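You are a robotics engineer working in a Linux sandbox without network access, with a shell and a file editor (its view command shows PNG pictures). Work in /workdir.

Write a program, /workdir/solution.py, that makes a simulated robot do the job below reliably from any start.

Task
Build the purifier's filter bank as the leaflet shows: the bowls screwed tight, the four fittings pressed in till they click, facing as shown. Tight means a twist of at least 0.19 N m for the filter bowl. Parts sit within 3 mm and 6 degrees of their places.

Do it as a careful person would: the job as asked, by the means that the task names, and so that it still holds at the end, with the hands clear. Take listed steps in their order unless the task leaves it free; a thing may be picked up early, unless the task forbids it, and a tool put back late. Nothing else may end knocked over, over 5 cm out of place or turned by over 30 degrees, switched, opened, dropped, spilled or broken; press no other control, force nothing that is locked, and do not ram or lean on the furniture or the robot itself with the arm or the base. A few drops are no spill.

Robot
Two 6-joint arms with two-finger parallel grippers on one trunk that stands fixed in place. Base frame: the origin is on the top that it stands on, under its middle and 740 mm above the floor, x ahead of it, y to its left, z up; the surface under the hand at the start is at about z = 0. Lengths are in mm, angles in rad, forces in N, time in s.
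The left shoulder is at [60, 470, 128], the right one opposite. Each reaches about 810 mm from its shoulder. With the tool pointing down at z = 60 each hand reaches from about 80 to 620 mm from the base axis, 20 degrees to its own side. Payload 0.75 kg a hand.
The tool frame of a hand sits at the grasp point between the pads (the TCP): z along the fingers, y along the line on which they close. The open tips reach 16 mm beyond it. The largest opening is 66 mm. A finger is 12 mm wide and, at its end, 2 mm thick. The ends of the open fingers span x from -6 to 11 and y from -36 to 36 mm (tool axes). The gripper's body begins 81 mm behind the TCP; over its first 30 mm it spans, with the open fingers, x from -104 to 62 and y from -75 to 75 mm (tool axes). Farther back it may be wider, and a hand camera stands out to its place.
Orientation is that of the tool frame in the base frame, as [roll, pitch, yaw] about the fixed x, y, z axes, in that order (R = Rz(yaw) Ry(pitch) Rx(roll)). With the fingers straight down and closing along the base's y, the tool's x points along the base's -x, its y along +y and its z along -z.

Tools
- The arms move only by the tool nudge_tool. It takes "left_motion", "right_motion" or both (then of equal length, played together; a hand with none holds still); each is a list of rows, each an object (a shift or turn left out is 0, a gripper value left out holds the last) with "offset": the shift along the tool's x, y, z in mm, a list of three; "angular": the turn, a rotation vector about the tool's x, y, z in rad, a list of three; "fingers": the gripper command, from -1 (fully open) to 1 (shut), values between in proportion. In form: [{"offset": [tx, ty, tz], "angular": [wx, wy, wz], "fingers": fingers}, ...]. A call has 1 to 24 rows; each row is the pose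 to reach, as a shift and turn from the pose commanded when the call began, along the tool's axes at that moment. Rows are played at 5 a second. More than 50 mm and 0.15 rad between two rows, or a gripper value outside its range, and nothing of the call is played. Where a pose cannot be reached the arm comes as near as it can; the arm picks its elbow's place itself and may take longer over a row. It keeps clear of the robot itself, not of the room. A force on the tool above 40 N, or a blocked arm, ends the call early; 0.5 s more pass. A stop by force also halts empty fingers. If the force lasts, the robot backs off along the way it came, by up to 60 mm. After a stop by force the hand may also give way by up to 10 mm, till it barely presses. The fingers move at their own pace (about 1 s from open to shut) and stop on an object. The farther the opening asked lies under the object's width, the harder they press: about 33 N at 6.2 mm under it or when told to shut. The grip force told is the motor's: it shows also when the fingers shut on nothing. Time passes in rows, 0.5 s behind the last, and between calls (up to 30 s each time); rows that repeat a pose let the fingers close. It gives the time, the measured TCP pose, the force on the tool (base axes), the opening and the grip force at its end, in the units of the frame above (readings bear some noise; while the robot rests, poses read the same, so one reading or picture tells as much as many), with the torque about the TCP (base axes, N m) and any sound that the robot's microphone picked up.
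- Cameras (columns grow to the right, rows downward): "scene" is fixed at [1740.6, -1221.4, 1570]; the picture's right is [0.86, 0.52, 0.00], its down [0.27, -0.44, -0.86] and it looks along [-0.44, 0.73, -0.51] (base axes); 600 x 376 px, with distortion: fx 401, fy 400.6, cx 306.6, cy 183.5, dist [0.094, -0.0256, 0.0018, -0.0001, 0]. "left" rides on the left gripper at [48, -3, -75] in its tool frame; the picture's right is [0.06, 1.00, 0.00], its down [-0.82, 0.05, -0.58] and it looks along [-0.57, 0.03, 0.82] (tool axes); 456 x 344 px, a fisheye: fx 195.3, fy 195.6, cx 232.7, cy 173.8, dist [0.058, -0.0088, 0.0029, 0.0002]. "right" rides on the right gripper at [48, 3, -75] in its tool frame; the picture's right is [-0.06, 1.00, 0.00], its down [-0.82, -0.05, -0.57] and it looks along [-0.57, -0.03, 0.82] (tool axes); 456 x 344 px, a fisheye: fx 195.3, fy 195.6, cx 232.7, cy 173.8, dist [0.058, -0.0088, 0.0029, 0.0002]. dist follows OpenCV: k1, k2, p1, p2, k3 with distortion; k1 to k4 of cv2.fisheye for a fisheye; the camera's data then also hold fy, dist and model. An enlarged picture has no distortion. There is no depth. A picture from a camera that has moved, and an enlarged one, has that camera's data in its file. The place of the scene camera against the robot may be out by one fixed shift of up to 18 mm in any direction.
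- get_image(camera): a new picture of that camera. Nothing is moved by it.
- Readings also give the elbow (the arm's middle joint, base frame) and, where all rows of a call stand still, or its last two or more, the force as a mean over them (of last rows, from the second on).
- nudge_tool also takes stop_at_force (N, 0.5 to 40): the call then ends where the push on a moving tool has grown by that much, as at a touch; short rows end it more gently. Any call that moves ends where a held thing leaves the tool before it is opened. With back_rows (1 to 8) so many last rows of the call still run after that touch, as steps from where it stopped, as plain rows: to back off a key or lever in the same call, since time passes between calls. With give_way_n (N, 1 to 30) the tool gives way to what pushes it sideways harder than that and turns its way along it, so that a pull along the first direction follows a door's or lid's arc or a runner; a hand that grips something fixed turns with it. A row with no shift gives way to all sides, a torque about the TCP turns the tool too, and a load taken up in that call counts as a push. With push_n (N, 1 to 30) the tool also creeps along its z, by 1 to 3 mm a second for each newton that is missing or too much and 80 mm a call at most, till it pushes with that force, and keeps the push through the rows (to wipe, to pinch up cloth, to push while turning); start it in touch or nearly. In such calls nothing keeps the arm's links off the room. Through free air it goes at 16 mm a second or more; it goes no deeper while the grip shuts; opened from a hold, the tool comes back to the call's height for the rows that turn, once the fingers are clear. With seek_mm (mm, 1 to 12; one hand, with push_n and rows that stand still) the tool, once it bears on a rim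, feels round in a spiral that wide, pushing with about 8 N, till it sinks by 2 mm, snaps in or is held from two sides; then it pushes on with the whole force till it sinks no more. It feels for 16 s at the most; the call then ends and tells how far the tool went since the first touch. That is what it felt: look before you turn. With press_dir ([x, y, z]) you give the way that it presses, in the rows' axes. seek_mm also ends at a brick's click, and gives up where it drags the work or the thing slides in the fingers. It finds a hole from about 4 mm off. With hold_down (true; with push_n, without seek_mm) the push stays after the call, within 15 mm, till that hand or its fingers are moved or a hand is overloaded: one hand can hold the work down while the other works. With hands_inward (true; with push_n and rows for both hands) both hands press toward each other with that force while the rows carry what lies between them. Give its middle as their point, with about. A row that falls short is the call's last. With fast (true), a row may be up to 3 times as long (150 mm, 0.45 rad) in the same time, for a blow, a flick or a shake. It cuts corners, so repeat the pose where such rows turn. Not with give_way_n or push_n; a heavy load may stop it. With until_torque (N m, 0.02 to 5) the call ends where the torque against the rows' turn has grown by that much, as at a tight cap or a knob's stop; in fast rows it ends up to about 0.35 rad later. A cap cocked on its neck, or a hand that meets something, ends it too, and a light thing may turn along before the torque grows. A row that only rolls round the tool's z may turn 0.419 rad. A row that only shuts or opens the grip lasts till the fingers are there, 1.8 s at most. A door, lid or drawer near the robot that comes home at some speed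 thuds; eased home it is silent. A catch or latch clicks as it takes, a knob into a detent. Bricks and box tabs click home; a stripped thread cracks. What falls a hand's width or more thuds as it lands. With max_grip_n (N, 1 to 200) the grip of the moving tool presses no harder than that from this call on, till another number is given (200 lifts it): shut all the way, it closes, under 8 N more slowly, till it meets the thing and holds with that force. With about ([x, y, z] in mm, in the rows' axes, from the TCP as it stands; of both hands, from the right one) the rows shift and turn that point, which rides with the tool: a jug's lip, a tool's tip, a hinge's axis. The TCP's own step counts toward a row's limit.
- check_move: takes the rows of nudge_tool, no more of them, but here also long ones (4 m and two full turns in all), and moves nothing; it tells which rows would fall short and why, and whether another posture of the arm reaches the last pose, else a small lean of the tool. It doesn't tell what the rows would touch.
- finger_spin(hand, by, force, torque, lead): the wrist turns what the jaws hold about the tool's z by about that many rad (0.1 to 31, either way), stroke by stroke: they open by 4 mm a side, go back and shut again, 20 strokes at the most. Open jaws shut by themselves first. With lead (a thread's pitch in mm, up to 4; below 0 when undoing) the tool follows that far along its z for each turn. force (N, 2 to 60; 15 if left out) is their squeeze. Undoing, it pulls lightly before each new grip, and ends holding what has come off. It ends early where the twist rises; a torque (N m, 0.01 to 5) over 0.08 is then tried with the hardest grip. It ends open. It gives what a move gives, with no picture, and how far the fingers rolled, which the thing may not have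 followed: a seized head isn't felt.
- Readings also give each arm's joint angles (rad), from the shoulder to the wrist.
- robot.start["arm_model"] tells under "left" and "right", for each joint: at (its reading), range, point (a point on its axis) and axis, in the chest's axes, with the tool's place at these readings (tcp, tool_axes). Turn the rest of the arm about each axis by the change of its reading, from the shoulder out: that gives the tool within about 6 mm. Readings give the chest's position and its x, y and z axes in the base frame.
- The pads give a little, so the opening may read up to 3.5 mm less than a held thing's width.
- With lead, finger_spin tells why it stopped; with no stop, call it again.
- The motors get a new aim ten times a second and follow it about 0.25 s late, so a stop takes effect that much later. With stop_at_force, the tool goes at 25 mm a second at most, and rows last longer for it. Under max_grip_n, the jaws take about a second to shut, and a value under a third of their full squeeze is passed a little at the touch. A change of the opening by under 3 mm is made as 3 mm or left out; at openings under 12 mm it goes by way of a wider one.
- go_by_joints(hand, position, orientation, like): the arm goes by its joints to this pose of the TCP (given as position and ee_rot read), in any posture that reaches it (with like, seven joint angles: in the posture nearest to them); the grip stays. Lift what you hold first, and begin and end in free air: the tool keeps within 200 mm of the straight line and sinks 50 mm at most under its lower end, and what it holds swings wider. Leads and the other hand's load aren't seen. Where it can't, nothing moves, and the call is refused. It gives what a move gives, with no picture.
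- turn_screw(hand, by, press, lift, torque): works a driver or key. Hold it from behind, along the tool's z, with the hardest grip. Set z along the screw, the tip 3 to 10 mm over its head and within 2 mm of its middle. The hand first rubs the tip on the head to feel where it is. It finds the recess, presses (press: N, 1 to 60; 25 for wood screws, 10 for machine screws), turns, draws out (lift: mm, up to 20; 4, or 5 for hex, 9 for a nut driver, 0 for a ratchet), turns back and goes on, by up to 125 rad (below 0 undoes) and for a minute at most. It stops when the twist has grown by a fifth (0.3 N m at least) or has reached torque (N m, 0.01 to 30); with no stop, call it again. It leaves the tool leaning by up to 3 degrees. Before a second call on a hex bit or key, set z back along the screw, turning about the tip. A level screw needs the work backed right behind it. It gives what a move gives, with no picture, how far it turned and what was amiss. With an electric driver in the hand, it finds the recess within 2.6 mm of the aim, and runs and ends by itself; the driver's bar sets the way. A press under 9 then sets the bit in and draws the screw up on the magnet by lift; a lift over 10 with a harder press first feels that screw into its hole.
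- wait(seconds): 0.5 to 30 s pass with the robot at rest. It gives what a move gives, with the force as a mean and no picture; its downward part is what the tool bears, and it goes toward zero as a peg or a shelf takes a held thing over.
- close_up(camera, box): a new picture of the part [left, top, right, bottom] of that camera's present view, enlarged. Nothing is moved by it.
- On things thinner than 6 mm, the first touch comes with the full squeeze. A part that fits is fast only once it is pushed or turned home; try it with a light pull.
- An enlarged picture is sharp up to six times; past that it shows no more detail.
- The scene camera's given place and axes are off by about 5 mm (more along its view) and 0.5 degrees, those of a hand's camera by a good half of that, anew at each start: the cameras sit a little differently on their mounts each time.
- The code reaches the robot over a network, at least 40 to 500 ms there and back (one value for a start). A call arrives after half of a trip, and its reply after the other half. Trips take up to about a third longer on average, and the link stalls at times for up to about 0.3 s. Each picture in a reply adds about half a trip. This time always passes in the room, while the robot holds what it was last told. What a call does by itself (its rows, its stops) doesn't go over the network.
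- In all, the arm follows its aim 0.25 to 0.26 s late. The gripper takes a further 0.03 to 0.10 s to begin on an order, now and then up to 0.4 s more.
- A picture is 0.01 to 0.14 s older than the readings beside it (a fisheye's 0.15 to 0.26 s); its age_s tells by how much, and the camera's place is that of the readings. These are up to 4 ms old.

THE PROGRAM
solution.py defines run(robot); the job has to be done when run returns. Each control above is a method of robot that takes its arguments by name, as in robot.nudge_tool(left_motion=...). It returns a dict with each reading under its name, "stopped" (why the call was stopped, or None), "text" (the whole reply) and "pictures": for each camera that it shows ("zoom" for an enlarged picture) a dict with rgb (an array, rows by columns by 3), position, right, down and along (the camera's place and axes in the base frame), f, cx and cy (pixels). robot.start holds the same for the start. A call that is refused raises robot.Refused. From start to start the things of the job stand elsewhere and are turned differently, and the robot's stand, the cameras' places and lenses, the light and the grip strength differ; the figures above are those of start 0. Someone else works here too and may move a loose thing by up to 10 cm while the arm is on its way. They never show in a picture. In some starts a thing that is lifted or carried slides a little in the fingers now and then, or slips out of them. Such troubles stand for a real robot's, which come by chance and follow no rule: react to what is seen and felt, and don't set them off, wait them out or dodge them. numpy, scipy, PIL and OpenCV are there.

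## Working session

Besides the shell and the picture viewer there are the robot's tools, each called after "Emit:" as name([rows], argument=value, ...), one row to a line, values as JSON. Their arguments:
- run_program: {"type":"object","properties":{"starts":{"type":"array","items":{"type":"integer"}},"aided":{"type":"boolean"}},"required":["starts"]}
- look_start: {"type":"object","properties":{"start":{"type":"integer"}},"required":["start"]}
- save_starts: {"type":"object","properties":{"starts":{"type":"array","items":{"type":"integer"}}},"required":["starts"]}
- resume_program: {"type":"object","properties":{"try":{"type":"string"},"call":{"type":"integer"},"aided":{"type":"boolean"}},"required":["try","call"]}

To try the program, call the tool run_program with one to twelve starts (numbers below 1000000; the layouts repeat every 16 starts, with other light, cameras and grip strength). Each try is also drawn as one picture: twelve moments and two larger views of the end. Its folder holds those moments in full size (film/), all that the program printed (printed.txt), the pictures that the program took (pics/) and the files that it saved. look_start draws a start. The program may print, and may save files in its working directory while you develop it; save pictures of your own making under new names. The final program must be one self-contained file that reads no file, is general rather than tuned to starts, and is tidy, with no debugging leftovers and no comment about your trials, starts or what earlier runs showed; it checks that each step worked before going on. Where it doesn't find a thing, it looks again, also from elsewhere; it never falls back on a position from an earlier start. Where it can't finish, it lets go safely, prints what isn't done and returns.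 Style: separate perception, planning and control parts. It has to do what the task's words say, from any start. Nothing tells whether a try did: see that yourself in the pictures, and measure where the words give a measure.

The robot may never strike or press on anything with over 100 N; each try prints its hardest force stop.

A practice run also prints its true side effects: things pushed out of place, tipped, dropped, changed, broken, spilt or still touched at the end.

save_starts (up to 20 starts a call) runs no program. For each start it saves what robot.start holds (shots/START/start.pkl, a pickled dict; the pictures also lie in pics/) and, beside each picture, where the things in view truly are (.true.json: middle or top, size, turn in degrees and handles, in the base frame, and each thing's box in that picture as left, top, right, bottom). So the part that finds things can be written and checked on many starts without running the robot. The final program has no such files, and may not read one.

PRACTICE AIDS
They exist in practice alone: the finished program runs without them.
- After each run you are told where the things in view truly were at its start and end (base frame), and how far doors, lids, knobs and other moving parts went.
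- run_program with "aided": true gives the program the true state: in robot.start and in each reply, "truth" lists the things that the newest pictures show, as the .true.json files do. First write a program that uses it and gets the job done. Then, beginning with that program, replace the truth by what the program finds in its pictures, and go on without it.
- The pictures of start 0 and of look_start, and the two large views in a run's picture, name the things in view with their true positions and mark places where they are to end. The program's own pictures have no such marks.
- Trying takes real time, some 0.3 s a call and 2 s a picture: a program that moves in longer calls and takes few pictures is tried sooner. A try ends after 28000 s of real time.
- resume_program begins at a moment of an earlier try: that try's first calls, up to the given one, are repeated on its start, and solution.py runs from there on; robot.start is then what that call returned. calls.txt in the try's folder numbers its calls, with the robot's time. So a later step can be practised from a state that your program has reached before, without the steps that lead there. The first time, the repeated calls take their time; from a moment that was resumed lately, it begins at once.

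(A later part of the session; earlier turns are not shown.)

View /workdir/view/a.png

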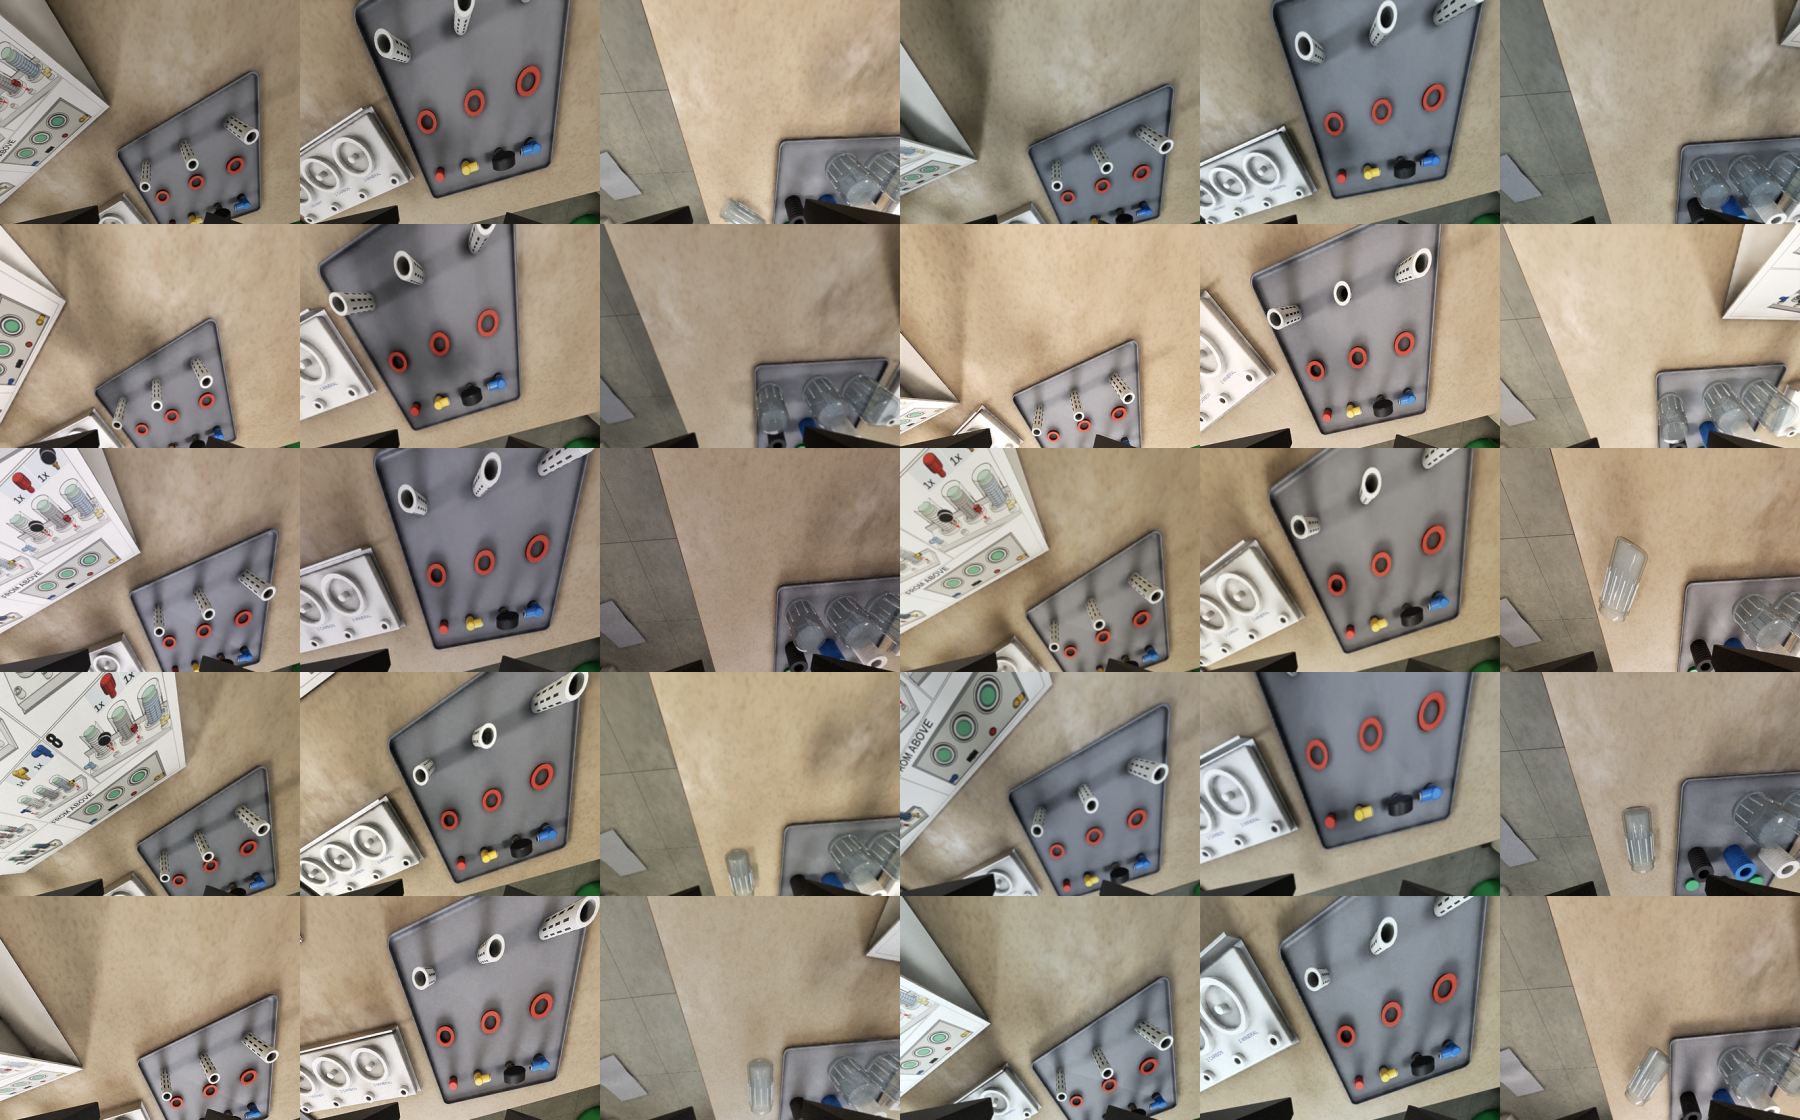

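```bash
cd /workdir && ls -la . src dev && wc -l src/*.py dev/*.py
```

```text
.:
total 100
drwxr-xr-x 10 agent agent  4096 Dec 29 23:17 .
drwxr-xr-x 22 root  root   4096 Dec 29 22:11 ..
drwxr-xr-x  2 agent agent  4096 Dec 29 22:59 __pycache__
-rw-r--r--  1 agent agent   473 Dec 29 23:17 build.py
drwxr-xr-x  3 agent agent  4096 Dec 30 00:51 dev
-rw-r--r--  1 agent agent   372 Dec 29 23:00 mos.py
drwxr-xr-x  2 agent agent  4096 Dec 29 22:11 pics
drwxr-xr-x 28 agent agent  4096 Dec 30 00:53 runs
drwxr-xr-x 18 agent agent  4096 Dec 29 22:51 shots
-rw-r--r--  1 agent agent 39901 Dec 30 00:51 solution.py
drwxr-xr-x  2 agent agent  4096 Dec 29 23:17 src
drwxr-xr-x  3 agent agent  4096 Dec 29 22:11 start0
-rw-r--r--  1 agent agent  1419 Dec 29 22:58 tools.py
drwxr-xr-x  2 agent agent  4096 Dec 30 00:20 view

dev:
total 200
drwxr-xr-x  3 agent agent  4096 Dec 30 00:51 .
drwxr-xr-x 10 agent agent  4096 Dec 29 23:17 ..
drwxr-xr-x  2 agent agent  4096 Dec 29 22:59 __pycache__
-rw-r--r--  1 agent agent  3310 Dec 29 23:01 ba.py
-rw-r--r--  1 agent agent  4055 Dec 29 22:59 base.py
-rw-r--r--  1 agent agent  1676 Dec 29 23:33 c1.py
-rw-r--r--  1 agent agent  4365 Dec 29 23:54 c2.py
-rw-r--r--  1 agent agent  1676 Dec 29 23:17 e1.py
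-rw-r--r--  1 agent agent  3445 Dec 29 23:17 e2.py
-rw-r--r--  1 agent agent  3892 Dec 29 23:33 e3.py
-rw-r--r--  1 agent agent  1069 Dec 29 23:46 e4.py
-rw-r--r--  1 agent agent  9681 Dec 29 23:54 e5.py
-rw-r--r--  1 agent agent 11987 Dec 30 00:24 e6.py
-rw-r--r--  1 agent agent  3433 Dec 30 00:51 e7.py
-rw-r--r--  1 agent agent 34740 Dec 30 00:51 lib.py
-rw-r--r--  1 agent agent  1724 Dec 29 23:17 recorder.py
-rw-r--r--  1 agent agent  3135 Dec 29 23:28 sf.py
-rw-r--r--  1 agent agent   721 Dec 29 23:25 showv.py
-rw-r--r--  1 agent agent   925 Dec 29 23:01 t1.py
-rw-r--r--  1 agent agent  2138 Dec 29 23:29 t10.py
-rw-r--r--  1 agent agent  1415 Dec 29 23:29 t11.py
-rw-r--r--  1 agent agent  1187 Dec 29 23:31 t12.py
-rw-r--r--  1 agent agent  1278 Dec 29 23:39 t13.py
-rw-r--r--  1 agent agent  2221 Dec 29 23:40 t14.py
-rw-r--r--  1 agent agent   673 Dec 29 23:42 t15.py
-rw-r--r--  1 agent agent  1296 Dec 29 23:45 t16.py
-rw-r--r--  1 agent agent  1182 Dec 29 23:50 t17.py
-rw-r--r--  1 agent agent   601 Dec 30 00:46 t18.py
-rw-r--r--  1 agent agent   781 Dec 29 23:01 t2.py
-rw-r--r--  1 agent agent  3359 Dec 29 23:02 t3.py
-rw-r--r--  1 agent agent  1125 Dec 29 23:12 t4.py
-rw-r--r--  1 agent agent   862 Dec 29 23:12 t5.py
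-rw-r--r--  1 agent agent  2607 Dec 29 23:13 t6.py
-rw-r--r--  1 agent agent  1463 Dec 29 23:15 t7.py
-rw-r--r--  1 agent agent  1183 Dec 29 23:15 t8.py
-rw-r--r--  1 agent agent  1629 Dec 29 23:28 t9.py
-rw-r--r--  1 agent agent  3020 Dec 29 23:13 vis0.py

src:
total 56
drwxr-xr-x  2 agent agent  4096 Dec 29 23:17 .
drwxr-xr-x 10 agent agent  4096 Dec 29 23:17 ..
-rw-r--r--  1 agent agent   475 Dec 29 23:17 00_head.py
-rw-r--r--  1 agent agent  4460 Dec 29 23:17 10_geometry.py
-rw-r--r--  1 agent agent  9454 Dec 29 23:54 20_models.py
-rw-r--r--  1 agent agent 10152 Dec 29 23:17 30_vision.py
-rw-r--r--  1 agent agent  3112 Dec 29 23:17 40_calibration.py
-rw-r--r--  1 agent agent  7077 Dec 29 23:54 50_control.py
    14 src/00_head.py
   132 src/10_geometry.py
   214 src/20_models.py
   204 src/30_vision.py
    76 src/40_calibration.py
   160 src/50_control.py
    56 dev/ba.py
    74 dev/base.py
    29 dev/c1.py
    70 dev/c2.py
    29 dev/e1.py
    60 dev/e2.py
    67 dev/e3.py
    22 dev/e4.py
   150 dev/e5.py
   191 dev/e6.py
    55 dev/e7.py
   810 dev/lib.py
    34 dev/recorder.py
    57 dev/sf.py
    14 dev/showv.py
    13 dev/t1.py
    33 dev/t10.py
    23 dev/t11.py
    23 dev/t12.py
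    19 dev/t13.py
    41 dev/t14.py
    12 dev/t15.py
    26 dev/t16.py
    19 dev/t17.py
     9 dev/t18.py
    17 dev/t2.py
    46 dev/t3.py
    22 dev/t4.py
    14 dev/t5.py
    42 dev/t6.py
    24 dev/t7.py
    19 dev/t8.py
    23 dev/t9.py
    49 dev/vis0.py
  2992 total
```

```bash
cd /workdir && cat src/00_head.py src/10_geometry.py src/20_models.py
```

```text
"""Builds the purifier's filter bank with two soft, roughly calibrated arms.

The file has five parts: geometry, models of the things, perception, control and
planning, followed by the job itself. Lengths are in mm, angles in rad.
"""
from dataclasses import dataclass, field

import cv2
import numpy as np
from scipy.ndimage import gaussian_filter1d, maximum_filter
from scipy.optimize import least_squares
from scipy.spatial.transform import Rotation

cv2.setNumThreads(1)
# ======================================================================================
# Geometry
# ======================================================================================

X, Y, Z = np.eye(3)
DEG = np.pi / 180


def turn(vector):
    """The rotation matrix of a rotation vector."""
    return cv2.Rodrigues(np.asarray(vector, float))[0]


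def turn_vector(matrix):
    return Rotation.from_matrix(matrix).as_rotvec()


def unit(v):
    return v / (np.linalg.norm(v, axis=-1, keepdims=True) + 1e-12)


def wrap(angle):
    return (angle + np.pi) % (2 * np.pi) - np.pi


def bearing(v):
    return float(np.arctan2(v[1], v[0]))


def turn_between(a, b):
    """The shortest rotation that takes the unit vector a to b."""
    axis = np.cross(a, b)
    return turn(unit(axis) * np.arctan2(np.linalg.norm(axis), a @ b))


class Pose:
    """A place p and axes R (as columns)."""

    def __init__(self, p=(0, 0, 0), R=np.eye(3)):
        self.p, self.R = np.array(p, float), np.array(R, float)

    def __matmul__(self, other):
        return Pose(self.at(other.p), self.R @ other.R)

    def at(self, points):
        return np.asarray(points, float) @ self.R.T + self.p

    def local(self, points):
        return (np.asarray(points, float) - self.p) @ self.R

    def inverse(self):
        return Pose(-self.R.T @ self.p, self.R.T)

    def shifted(self, step):
        return Pose(self.p + step, self.R)

    def twisted(self, twist):
        """Shifted by twist[:3] and turned about its own origin by twist[3:]."""
        return Pose(self.p + twist[:3], turn(twist[3:]) @ self.R)

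    def twist_to(self, other):
        return np.r_[other.p - self.p, turn_vector(other.R @ self.R.T)]

    def turned_about(self, point, vector):
        R = turn(vector)
        return Pose(point + R @ (self.p - point), R @ self.R)

    @property
    def axis(self):
        return self.R[:, 2]

    @property
    def yaw(self):
        return bearing(self.R[:, 0])


def upright(p, yaw=0.0):
    return Pose(p, turn(Z * yaw))


def tool_axes(heading, lean):
    """Tool axes with level jaws, the fingers leaning from straight down toward a heading."""
    return turn(Z * heading) @ turn(Y * (np.pi - lean))


class Kinematics:
    """One arm: waist, shoulder, elbow, forearm roll, wrist pitch and wrist roll."""

    UPPER = np.array([60.0, 0.0, 300.0])
    FORE = 300.0
    HAND = 199.7
    LOW = np.array([-3.05, -1.81, 0.22, -3.05, -1.83, -3.05])
    HIGH = np.array([3.05, 1.22, 3.10, 3.05, 2.19, 3.05])

    def __init__(self, shoulder):
        self.shoulder = np.array(shoulder, float)

    def chain(self, q):
        """The tool's pose, and each joint's axis with a point on it."""
        waist = turn(Z * q[0])
        upper = waist @ turn(Y * q[1])
        fore = upper @ turn(Y * q[2])
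        rolled = fore @ turn(Z * q[3])
        pitched = rolled @ turn(Y * q[4])
        elbow = self.shoulder + upper @ self.UPPER
        wrist = elbow + fore[:, 2] * self.FORE
        tool = Pose(wrist + pitched[:, 2] * self.HAND, pitched @ turn(Z * q[5]))
        axes = np.array([Z, waist[:, 1], waist[:, 1], fore[:, 2], rolled[:, 1], pitched[:, 2]])
        return tool, axes, np.array([self.shoulder, self.shoulder, elbow, wrist, wrist, wrist])

    def forward(self, q):
        return self.chain(q)[0]

    def jacobian(self, q, point):
        _, axes, points = self.chain(q)
        return np.vstack([np.cross(axes, point - points).T, axes.T])

    def stretch(self, tool):
        """How far the wrist is from the shoulder."""
        return float(np.linalg.norm(tool.p - self.HAND * tool.axis - self.shoulder))

    def inverse(self, tool):
        """Joint angles with the elbow up and the wrist unflipped; the arm is stretched
        out toward a pose that lies too far off."""
        wrist = tool.p - self.HAND * tool.axis - self.shoulder
        upper, crank = np.linalg.norm(self.UPPER), np.arctan2(self.UPPER[0], self.UPPER[2])
        cosine = (wrist @ wrist - upper ** 2 - self.FORE ** 2) / (2 * upper * self.FORE)
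        bend = np.arccos(np.clip(cosine, -1, 1))
        lift = np.arctan2(self.FORE * np.sin(bend), upper + self.FORE * np.cos(bend))
        q = [bearing(wrist), np.arctan2(np.hypot(*wrist[:2]), wrist[2]) - lift - crank, bend + crank]
        M = (turn(Z * q[0]) @ turn(Y * (q[1] + q[2]))).T @ tool.R
        return np.array(q + [bearing(M[:, 2]), np.arccos(np.clip(M[2, 2], -1, 1)), np.arctan2(M[2, 1], -M[2, 0])])
# ======================================================================================
# Models of the things
# ======================================================================================


def across(axis):
    """Two unit vectors at right angles to an axis and to each other."""
    first = unit(np.cross(axis, X if abs(axis[0]) < 0.8 else Y))
    return first, np.cross(axis, first)


@dataclass
class Shape:
    """What a thing looks like, in its own frame: the edges to look for and the cylinders
    that hide what lies behind them."""

    rims: list = field(default_factory=list)     # (middle, axis, radius)
    walls: list = field(default_factory=list)    # (one end, other end, radius)
    lines: list = field(default_factory=list)    # (one end, other end)
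    solids: list = field(default_factory=list)   # (one end, other end, radius)

    def rim(self, z, radius, xy=(0, 0)):
        self.rims.append((np.array([*xy, z], float), Z, radius))
        return self

    def wall(self, low, high, radius, xy=(0, 0)):
        self.walls.append((np.array([*xy, low], float), np.array([*xy, high], float), radius))
        return self

    def solid(self, low, high, radius, xy=(0, 0)):
        self.solids.append((np.array([*xy, low], float), np.array([*xy, high], float), radius))
        return self

    def drum(self, a, b, radius):
        """A solid cylinder with its outline, along any axis."""
        a, b = np.array(a, float), np.array(b, float)
        axis = unit(b - a)
        self.rims += [(a, axis, radius), (b, axis, radius)]
        self.walls.append((a, b, radius))
        self.solids.append((a + 0.3 * axis, b - 0.3 * axis, radius - 0.1))
        return self

    def line(self, a, b):
        self.lines.append((np.array(a, float), np.array(b, float)))
        return self

    def edges(self, eye, spacing):
        """Points on the edges as seen from an eye, with the edges' directions."""
        points, tangents = [], []

        def add_line(a, b):
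            count = max(2, int(np.linalg.norm(b - a) / spacing))
            points.append(a + np.outer((np.arange(count) + 0.5) / count, b - a))
            tangents.append(np.tile(unit(b - a), (count, 1)))

        for middle, axis, radius in self.rims:
            u, v = across(axis)
            angles = np.linspace(0, 2 * np.pi, max(16, int(2 * np.pi * radius / spacing)), endpoint=False)
            cos, sin = np.cos(angles)[:, None], np.sin(angles)[:, None]
            points.append(middle + radius * (cos * u + sin * v))
            tangents.append(cos * v - sin * u)
        for a, b, radius in self.walls:
            axis = unit(b - a)
            toward = (eye - a) - axis * ((eye - a) @ axis)
            ratio = radius / (np.linalg.norm(toward) + 1e-9)
            if ratio < 1:
                side = np.cross(axis, unit(toward)) * np.sqrt(1 - ratio ** 2)
                for sign in (-1, 1):
                    out = radius * (unit(toward) * ratio + sign * side)
                    add_line(a + out, b + out)
        for a, b in self.lines:
            add_line(a, b)
        return np.vstack(points), np.vstack(tangents)

    def hides(self, points, eye, margin):
        """Which points lie behind the thing's solids, each grown by a margin."""
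        hidden = np.zeros(len(points), bool)
        for a, b, radius in self.solids:
            axis, length = unit(b - a), np.linalg.norm(b - a)
            start, step = points - a, eye - points
            height, climb = start @ axis, step @ axis + 1e-9
            start, step = start - np.outer(height, axis), step - np.outer(climb, axis)
            ends = np.array([-margin - height, length + margin - height]) / climb
            first, last = np.maximum(ends.min(0), 0), np.minimum(ends.max(0), 1)
            nearest = np.clip(-(start * step).sum(1) / ((step * step).sum(1) + 1e-9), first, last)
            gap = np.linalg.norm(start + nearest[:, None] * step, axis=1)
            hidden |= (first < last) & (gap < radius + margin)
        return hidden


# The head's frame has its origin on the table, x toward the ports and y from IN to OUT.
SOCKETS = [(-17.0, y) for y in (-82.0, 0.0, 82.0)]
PORTS = [(46.1, y) for y in (-123.0, -41.0, 41.0, 123.0)]
DECK, COLLAR_TOP, PEG_TOP, PORT_TOP = 24.0, 40.0, 47.0, 38.2
TRAY_TOP = 4.0


def head_shape():
    shape = Shape().line((62.5, -135, DECK), (62.5, 135, DECK))
    for xy in SOCKETS:
        shape.rim(COLLAR_TOP, 32.8, xy).rim(COLLAR_TOP, 27.55, xy)
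        shape.rim(PEG_TOP, 3.75, xy).wall(38, 44, 5.54, xy).solid(DECK, PEG_TOP - 1.5, 5.5, xy)
    for xy in PORTS:
        shape.rim(PORT_TOP, 4.87, xy).rim(PORT_TOP, 10.35, xy).solid(DECK, PORT_TOP, 10.35, xy)
    return shape


HEAD = head_shape()


def sleeve(height, radius, bore, chamfer):
    """A hollow cylinder whose bore is chamfered at both ends."""
    shape = Shape().wall(1, height - 1, radius).solid(chamfer + 0.3, height - chamfer - 0.3, radius - 0.1)
    return shape.rim(0.5, radius).rim(height - 0.5, radius).rim(chamfer, bore).rim(height - chamfer, bore)


def stem():
    return Shape().drum((0, 0, 1), (0, 0, 12), 4.0)


def elbow_shape():
    shape = stem().drum((0, 0, 12), (0, 0, 36), 8.0).rim(38, 6.0)
    return shape.drum((8, 0, 29), (20.7, 0, 29), 7.5).drum((21.5, 0, 29), (23.5, 0, 29), 6.2)


def gauge_shape():
    shape = stem().drum((-6.7, 0, 42), (8.3, 0, 42), 19.0).solid(12, 24, 7.0)
    shape.rims.append((np.array([-8.8, 0, 42]), X, 17.05))
    return shape


def bowl_shape():
    shape = Shape().rim(0, 25.6).wall(1, 15, 25.6).rim(15, 29).rim(19, 29).wall(72, 107, 26.1)
    return shape.rim(108, 26.1).rim(112, 22.2).solid(1, 107, 25.4)


@dataclass(eq=False)
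class Kind:
    """A kind of part. Its frame has the origin at the middle of its lower end, z up."""

    name: str
    shape: Shape
    colour: str
    height: float
    radius: float


TUBE = Kind("core tube", sleeve(96, 8.9, 5.85, 0.8), "grey", 96, 9)
SEAL = Kind("rubber seal", sleeve(9.3, 16, 9.6, 1.35), "red", 9.3, 16)
SEDIMENT, CARBON, MINERAL = (Kind(f"{name} cartridge", sleeve(79, 19, 9.75, 1.55), colour, 79, 19)
                             for name, colour in (("sediment", "white"), ("carbon", "black"), ("mineral", "blue")))
CAP = Kind("end cap", Shape().drum((0, 0, 0.3), (0, 0, 12.75), 17).rim(14, 15.8), "green", 14, 17)
BOWL = Kind("filter bowl", bowl_shape(), "clear", 112, 26)
INLET = Kind("inlet elbow", elbow_shape(), "blue", 38, 8)
OUTLET = Kind("outlet elbow", elbow_shape(), "yellow", 38, 8)
GAUGE = Kind("pressure gauge", gauge_shape(), "black", 61, 8.5)
STOPPER = Kind("flush stopper", stem().drum((0, 0, 12), (0, 0, 28.7), 9.0).rim(30, 7.8), "red", 30, 9)
HOLDER = Shape().drum((0, 0, -2), (0, 0, 12.3), 9.0)


@dataclass(eq=False)
class Body:
    """A shape at a pose. The columns of spread are the twists by which it may be off."""

    shape: Shape
    pose: Pose
    spread: np.ndarray = field(default_factory=lambda: np.zeros((6, 0)))


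def spread_of(*sigmas):
    """A spread with independent errors along and about the base axes."""
    return np.diag(sigmas)[:, np.array(sigmas) > 0]


def spread_about(frame, origin, *sigmas):
    """The spread of a body at an origin, with errors along and about another frame's axes."""
    shifts = [np.r_[axis, 0, 0, 0] for axis in frame.R.T]
    turns = [np.r_[np.cross(axis, origin - frame.p), axis] for axis in frame.R.T]
    return np.array(shifts + turns).T * sigmas


# --------------------------------------------------------------------------------------
# The hand, in the tool's frame
# --------------------------------------------------------------------------------------

# Sections of a finger: z, least and greatest x, and its inner and outer face beyond the opening.
FINGER = np.array([[15.5, -2.5, 7.5, 0.0, 2.0], [0.0, -9.0, 12.0, 1.3, 9.5], [-35.0, -24.0, 21.0, 4.3, 25.0],
                   [-50.0, -29.0, 30.0, 5.6, 29.0], [-60.0, -24.0, 26.0, 6.5, 29.0], [-75.0, -19.0, 22.0, 6.5, 29.0]])
FINGER_TIP = np.array([2.5, 0.0, 15.5])
# Boxes round the rail, its plate, the two cameras and the wrist: the spans of x, y and z.
HAND_BOXES = [((-18, 18), (-75, 75), (-102, -75)), ((-32, 30), (-45, 45), (-104, -94)),
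              ((37, 61), (-11, 11), (-94, -73)), ((-112, -58), (-22, 22), (-140, -96)),
              ((-38, 28), (-30, 30), (-200, -104))]


def finger_section(z, opening, side, grown=0.0, count=2):
    low, high, inner, outer = (np.interp(-z, -FINGER[:, 0], column) for column in FINGER.T[1:])
    return np.array([[x, side * (opening / 2 + y), z] for x in np.linspace(low - grown, high + grown, count)
                     for y in (inner - grown, outer + grown)])


def box_points(spans, step):
    """Points on the faces of a box."""
    axes = [np.linspace(low, high, int((high - low) / step) + 2) for low, high in spans]
    grid = np.stack(np.meshgrid(*axes, indexing="ij"), axis=-1).reshape(-1, 3)
    return grid[((grid == grid.min(0)) | (grid == grid.max(0))).any(1)]


def hand_points(opening):
    """Points on the hand, each with the room that it needs round it."""
    fingers = np.vstack([finger_section(z, opening, side, count=3)
                         for z in (15.5, 8, 0, -10, -20, -35, -50, -62) for side in (-1, 1)])
    body = np.vstack([box_points(spans, 17 if spans[2][0] > -150 else 34) for spans in HAND_BOXES])
    return np.vstack([fingers, body]), np.r_[np.interp(-fingers[:, 2], [-15, 40], [0.5, 3]), np.full(len(body), 4.0)]
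```

```bash
cd /workdir && cat src/30_vision.py src/40_calibration.py
```

```text
# ======================================================================================
# Perception: pictures and the fitting of edges
# ======================================================================================


def camera_pose(picture):
    axes = np.array([picture["right"], picture["down"], picture["along"]], float).T
    return Pose(picture["position"], Rotation.from_matrix(axes).as_matrix())


def lens_pixels(picture, pose, points):
    """Where points appear in a camera's own, distorted picture."""
    x, y, z = pose.local(points).T
    k = picture["dist"]
    if picture["model"] == "fisheye":
        radius = np.hypot(x, y) + 1e-9
        angle = np.arctan2(radius, z)
        scale = angle * (1 + sum(k[i] * angle ** (2 * i + 2) for i in range(4))) / radius
    else:
        square = (x * x + y * y) / z ** 2
        scale = (1 + k[0] * square + k[1] * square ** 2) / z
    return np.c_[picture["cx"] + picture["f"] * x * scale, picture["cy"] + picture["fy"] * y * scale]


class View:
    """An undistorted picture and the camera's pose as well as it is known."""

    def __init__(self, picture, pose):
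        self.rgb = picture["rgb"].astype(np.float32)
        self.f, self.centre = picture["f"], np.array([picture["cx"], picture["cy"]])
        self.pose = pose
        self.clear = np.ones(self.rgb.shape[:2], np.uint8)

    def pixels(self, points):
        local = self.pose.local(points)
        return self.centre + self.f * local[..., :2] / np.maximum(local[..., 2:], 1e-3)

    def rays(self, pixels):
        flat = (np.asarray(pixels, float) - self.centre) / self.f
        return unit(flat @ self.pose.R[:, :2].T + self.pose.axis)

    def on_level(self, pixels, z):
        rays = self.rays(pixels)
        return self.pose.p + rays * (z - self.pose.p[2]) / rays[..., 2:]

    def sample(self, image, pixels):
        """An image's values at a two-dimensional array of pixels."""
        grid = np.clip(pixels, -1e4, 1e4).astype(np.float32)
        return cv2.remap(image, grid[..., 0], grid[..., 1], cv2.INTER_LINEAR, borderMode=cv2.BORDER_REPLICATE)

    def shows(self, pixels):
        """Which pixels lie in the picture and are not covered by the robot's own hand."""
        height, width = self.clear.shape
        u, v = np.moveaxis(np.clip(np.round(pixels), -1, 1e4).astype(int), -1, 0)
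        inside = (u >= 3) & (u < width - 3) & (v >= 3) & (v < height - 3)
        return inside & (self.clear[np.clip(v, 0, height - 1), np.clip(u, 0, width - 1)] > 0)

    def cover(self, corners):
        """Marks the outline of a convex thing in front of the camera as covered."""
        hull = cv2.convexHull(np.clip(self.pixels(corners), -3e4, 3e4).astype(np.int32))
        cv2.fillConvexPoly(self.clear, hull, 0)


def visible_edges(view, body, others, spacing=8.0):
    """A body's edge points in view, some pixels apart, with their directions."""
    eye = view.pose.p
    step = spacing * np.linalg.norm(body.pose.p - eye) / view.f
    points, tangents = body.shape.edges(body.pose.local(eye), step)
    keep = ~body.shape.hides(points, body.pose.local(eye), -0.25)
    points, tangents = body.pose.at(points[keep]), tangents[keep] @ body.pose.R.T
    keep = view.shows(view.pixels(points))
    for other in others:
        if other is not body:
            keep &= ~other.shape.hides(other.pose.local(points), other.pose.local(eye), 0.6)
    return points[keep], tangents[keep]


def edge_normals(view, points, tangents):
    along = unit(view.pixels(points + 0.05 * tangents) - view.pixels(points))
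    return np.c_[along[:, 1], -along[:, 0]]


def nearest_edges(view, pixels, normals, reach):
    """For each pixel: how far along its normal the likeliest edge lies, and if one does."""
    steps = np.arange(-reach - 3, reach + 4)
    line = pixels[:, None] + steps[None, :, None] * normals[:, None]
    sideways = normals[:, None, ::-1] * [-1, 1]
    profile = np.mean([view.sample(view.rgb, line + k * sideways) for k in range(-2, 3)], axis=0)
    slope = np.linalg.norm(gaussian_filter1d(profile, 1.0, axis=1, order=1), axis=2) / np.sqrt(3)
    before, middle, after = slope[:, :-2], slope[:, 1:-1], slope[:, 2:]
    peak = (middle > before) & (middle >= after) & (middle > 1.8) & (np.abs(steps[1:-1]) <= reach)
    score = peak * np.sqrt(middle) * np.exp(-2.0 * (steps[1:-1] / reach) ** 2)
    best = (np.arange(len(pixels)), score.argmax(1))
    fraction = 0.5 * (before[best] - after[best]) / (before[best] - 2 * middle[best] + after[best] - 1e-9)
    return steps[1:-1][best[1]] + np.clip(fraction, -1, 1), score[best] > 0


@dataclass
class Fit:
    """How well a body's edges were found: their number in view, the share that was met,
    and the information that they give on the body's pose."""

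    count: int = 0
    share: float = 0.0
    information: np.ndarray = field(default_factory=lambda: np.zeros((6, 6)))


def fit_body(view, body, others=(), reaches=(10, 6, 4, 3), prior=None):
    """Moves a body, within its spread about a prior pose, till its edges lie on the picture's."""
    prior = prior or body.pose
    weights = np.linalg.lstsq(body.spread, prior.twist_to(body.pose), rcond=None)[0]
    fit = Fit()
    for reach in reaches:
        points, tangents = visible_edges(view, body, others)
        if len(points) < 8:
            return Fit()
        normals = edge_normals(view, points, tangents)
        offsets, found = nearest_edges(view, view.pixels(points), normals, reach)
        local = view.pose.local(points)
        slope = np.c_[normals, -(normals * local[:, :2]).sum(1) / local[:, 2]] * view.f / local[:, 2:]
        slope = slope @ view.pose.R.T
        jacobian = np.c_[slope, np.cross(points - body.pose.p, slope)]
        design, change = jacobian @ body.spread, np.zeros(len(weights))
        for scale in np.geomspace(reach / 2, max(0.5, reach / 8), 6):
            trust = found / (1 + ((offsets - design @ change) / scale) ** 2) / 1.5 ** 2
            normal = design.T @ (trust[:, None] * design) + np.eye(len(weights))
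            change = np.linalg.solve(normal, design.T @ (trust * offsets) - weights)
        weights = weights + change
        body.pose = prior.twisted(body.spread @ weights)
        met = found & (np.abs(offsets - design @ change) < 1.0)
        fit = Fit(len(points), float(met.mean()), jacobian.T @ (trust[:, None] * jacobian))
    return fit


# --------------------------------------------------------------------------------------
# Finding the head
# --------------------------------------------------------------------------------------

HEAD_AREA = np.array([[240, -330], [760, 330]])


def plan_view(view, area, z, step=1.0):
    """The picture laid flat on a level plane (rows along x), and where it shows that plane."""
    x, y = np.meshgrid(*(np.arange(low, high, step) for low, high in area.T), indexing="ij")
    pixels = view.pixels(np.stack([x, y, np.full(x.shape, z)], axis=-1))
    return view.sample(cv2.GaussianBlur(view.rgb, (0, 0), 0.8), pixels), view.shows(pixels)


def ring_response(slopes, radius, width):
    """For each cell: how much brighter it gets outward across a ring round that cell."""
    half = int(radius + 3 * width + 1)
    x, y = np.mgrid[-half:half + 1, -half:half + 1]
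    distance = np.hypot(x, y) + 1e-6
    ring = np.exp(-0.5 * ((distance - radius) / width) ** 2)
    ring /= ring.sum() * distance
    return sum(cv2.filter2D(slope, -1, (ring * d).astype(np.float32)) for slope, d in zip(slopes, (x, y)))


def head_marks(view):
    """The middles of the collars and ports in the head's frame, and their pixels."""
    flat, shown = plan_view(view, HEAD_AREA, COLLAR_TOP - 1)
    slopes = np.gradient(cv2.GaussianBlur(np.log(flat.min(2) + 30), (0, 0), 1))
    slopes = [slope * shown / (np.hypot(*slopes) + 0.015) for slope in slopes]
    white = cv2.blur(((flat.min(2) > 0.7 * flat.max(2)) & (flat.min(2) > 70)).astype(np.float32), (15, 15))
    scales = (0.92, 1.0, 1.08)
    collars = white * np.max([ring_response(slopes, 26.5 * s, 1.3) - 0.5 * ring_response(slopes, 34 * s, 1.3)
                              for s in scales], axis=0)
    holes = white * np.clip(ring_response(slopes, 5, 1), 0, 1)
    marks = np.array([(*xy, COLLAR_TOP) for xy in SOCKETS] + [(*xy, PORT_TOP) for xy in PORTS])
    maps = [collars] * 3 + [holes] * 4
    slack = [np.pad(maximum_filter(m, 13), 160) for m in (collars, holes)]
    rows, columns = collars.shape
    best = (-1.0, None)
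    for yaw in np.arange(-40, 41, 2) * DEG:
        for scale in scales:
            cells = np.round(scale * marks @ turn(Z * yaw).T)[:, :2].astype(int) + 160
            total = sum(slack[i >= 3][x:x + rows:2, y:y + columns:2] for i, (x, y) in enumerate(cells))
            if total.max() > best[0]:
                best = (total.max(), cells - 160 + 2 * np.array(np.unravel_index(total.argmax(), total.shape)))
    found = []
    for mark, response, cell in zip(marks, maps, best[1]):
        corner = np.maximum(cell - 6, 0)
        patch = response[corner[0]:corner[0] + 13, corner[1]:corner[1] + 13]
        if patch.size and patch.max() > 0.3:
            xy = HEAD_AREA[0] + corner + np.unravel_index(patch.argmax(), patch.shape)
            found.append((mark, view.pixels(np.r_[xy, COLLAR_TOP - 1])))
    return found


def find_head(view, others=()):
    """Searches a picture for the head. Gives its body and the fit, or None."""
    found = head_marks(view)
    if len(found) < 5:
        return None
    marks, pixels = (np.array(part) for part in zip(*found))
    flat = view.on_level(pixels, COLLAR_TOP - 1)
    a, b = ((p - p.mean(0))[:, :2] @ [1, 1j] for p in (marks, flat))
    axes = turn(Z * np.angle((b * a.conj()).sum()))
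    guess = Pose((flat.mean(0) - axes @ marks.mean(0)) * [1, 1, 0], axes)
    sigmas = np.array([20, 20, 15, 0.08, 0.08, 0.08])
    solved = least_squares(lambda w: np.r_[(view.pixels(guess.twisted(w * sigmas).at(marks)) - pixels).ravel(), 2 * w],
                           np.zeros(6), loss="soft_l1", f_scale=2)
    body = Body(HEAD, guess.twisted(solved.x * sigmas), np.diag(sigmas / 2))
    return body, fit_body(view, body, others, (8, 6, 4, 3, 3))
# --------------------------------------------------------------------------------------
# Calibration: where a hand and its camera truly are
# --------------------------------------------------------------------------------------


class ArmModel:
    """Turns an arm's readings into true poses. Its errors are an offset of each joint, a sag
    of shoulder and elbow that grows with the reach, and a shift and turn of the camera."""

    SIGMAS = np.r_[[0.035, 0.015, 0.015, 0.07, 0.03, 0.05], [0.006, 0.004], [3.5] * 3, [0.008] * 3]

    def __init__(self, kinematics, mount):
        self.kinematics, self.nominal_mount = kinematics, mount
        self.errors = np.zeros(len(self.SIGMAS))

    def offsets(self, q):
        forearm = np.sin(q[1] + q[2])
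        load = np.array([0, np.sin(q[1] + 0.2) + forearm - 1.5, forearm - 1, 0, 0, 0])
        return self.errors[:6] + load * np.r_[0, self.errors[6:8], 0, 0, 0]

    def tool(self, q):
        """The tool's true pose at these readings."""
        return self.kinematics.forward(q + self.offsets(q))

    def readings(self, tool):
        """The readings at which the tool truly has this pose."""
        q = self.kinematics.inverse(tool)
        return q - self.offsets(q)

    @property
    def mount(self):
        return self.nominal_mount.twisted(self.errors[8:])

    def readings_of(self, picture):
        return self.kinematics.inverse(camera_pose(picture) @ self.nominal_mount.inverse())


@dataclass
class Sighting:
    """The head as one hand's camera saw it: its pose in the camera's frame, with the square
    root of the information on that pose."""

    model: ArmModel
    q: np.ndarray
    seen: Pose
    weight: np.ndarray

    @classmethod
    def of(cls, model, q, view, body, fit):
        floor = np.diag(np.r_[[0.25] * 3, [0.0015] * 3] ** 2)
        covariance = np.linalg.inv(fit.information + 1e-6 * np.eye(6)) + floor
        weight = np.linalg.cholesky(np.linalg.inv(covariance)).T
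        return cls(model, q, view.pose.inverse() @ body.pose, weight)

    def residual(self, head):
        return self.weight @ head.twist_to(self.model.tool(self.q) @ self.model.mount @ self.seen)


def calibrate(models, sightings, head):
    """Sets the arms' errors so that all sightings agree on one head that stands on the table.
    Gives that head's pose and each sighting's misfit."""
    count = len(ArmModel.SIGMAS)

    def apply(weights):
        for i, model in enumerate(models):
            model.errors = weights[3 + i * count:3 + (i + 1) * count] * ArmModel.SIGMAS
        return upright([*weights[:2], 0], weights[2] / 200)

    def residuals(weights):
        pose = apply(weights)
        misfits = [sighting.residual(pose) for sighting in sightings]
        return np.concatenate([m / (1 + m @ m / 40) ** 0.35 for m in misfits] + [weights[3:]])

    start = np.concatenate([head.p[:2], [head.yaw * 200]] + [m.errors / ArmModel.SIGMAS for m in models])
    head = apply(least_squares(residuals, start, max_nfev=25, ftol=1e-4).x)
    return head, [float(np.linalg.norm(sighting.residual(head))) for sighting in sightings]
```

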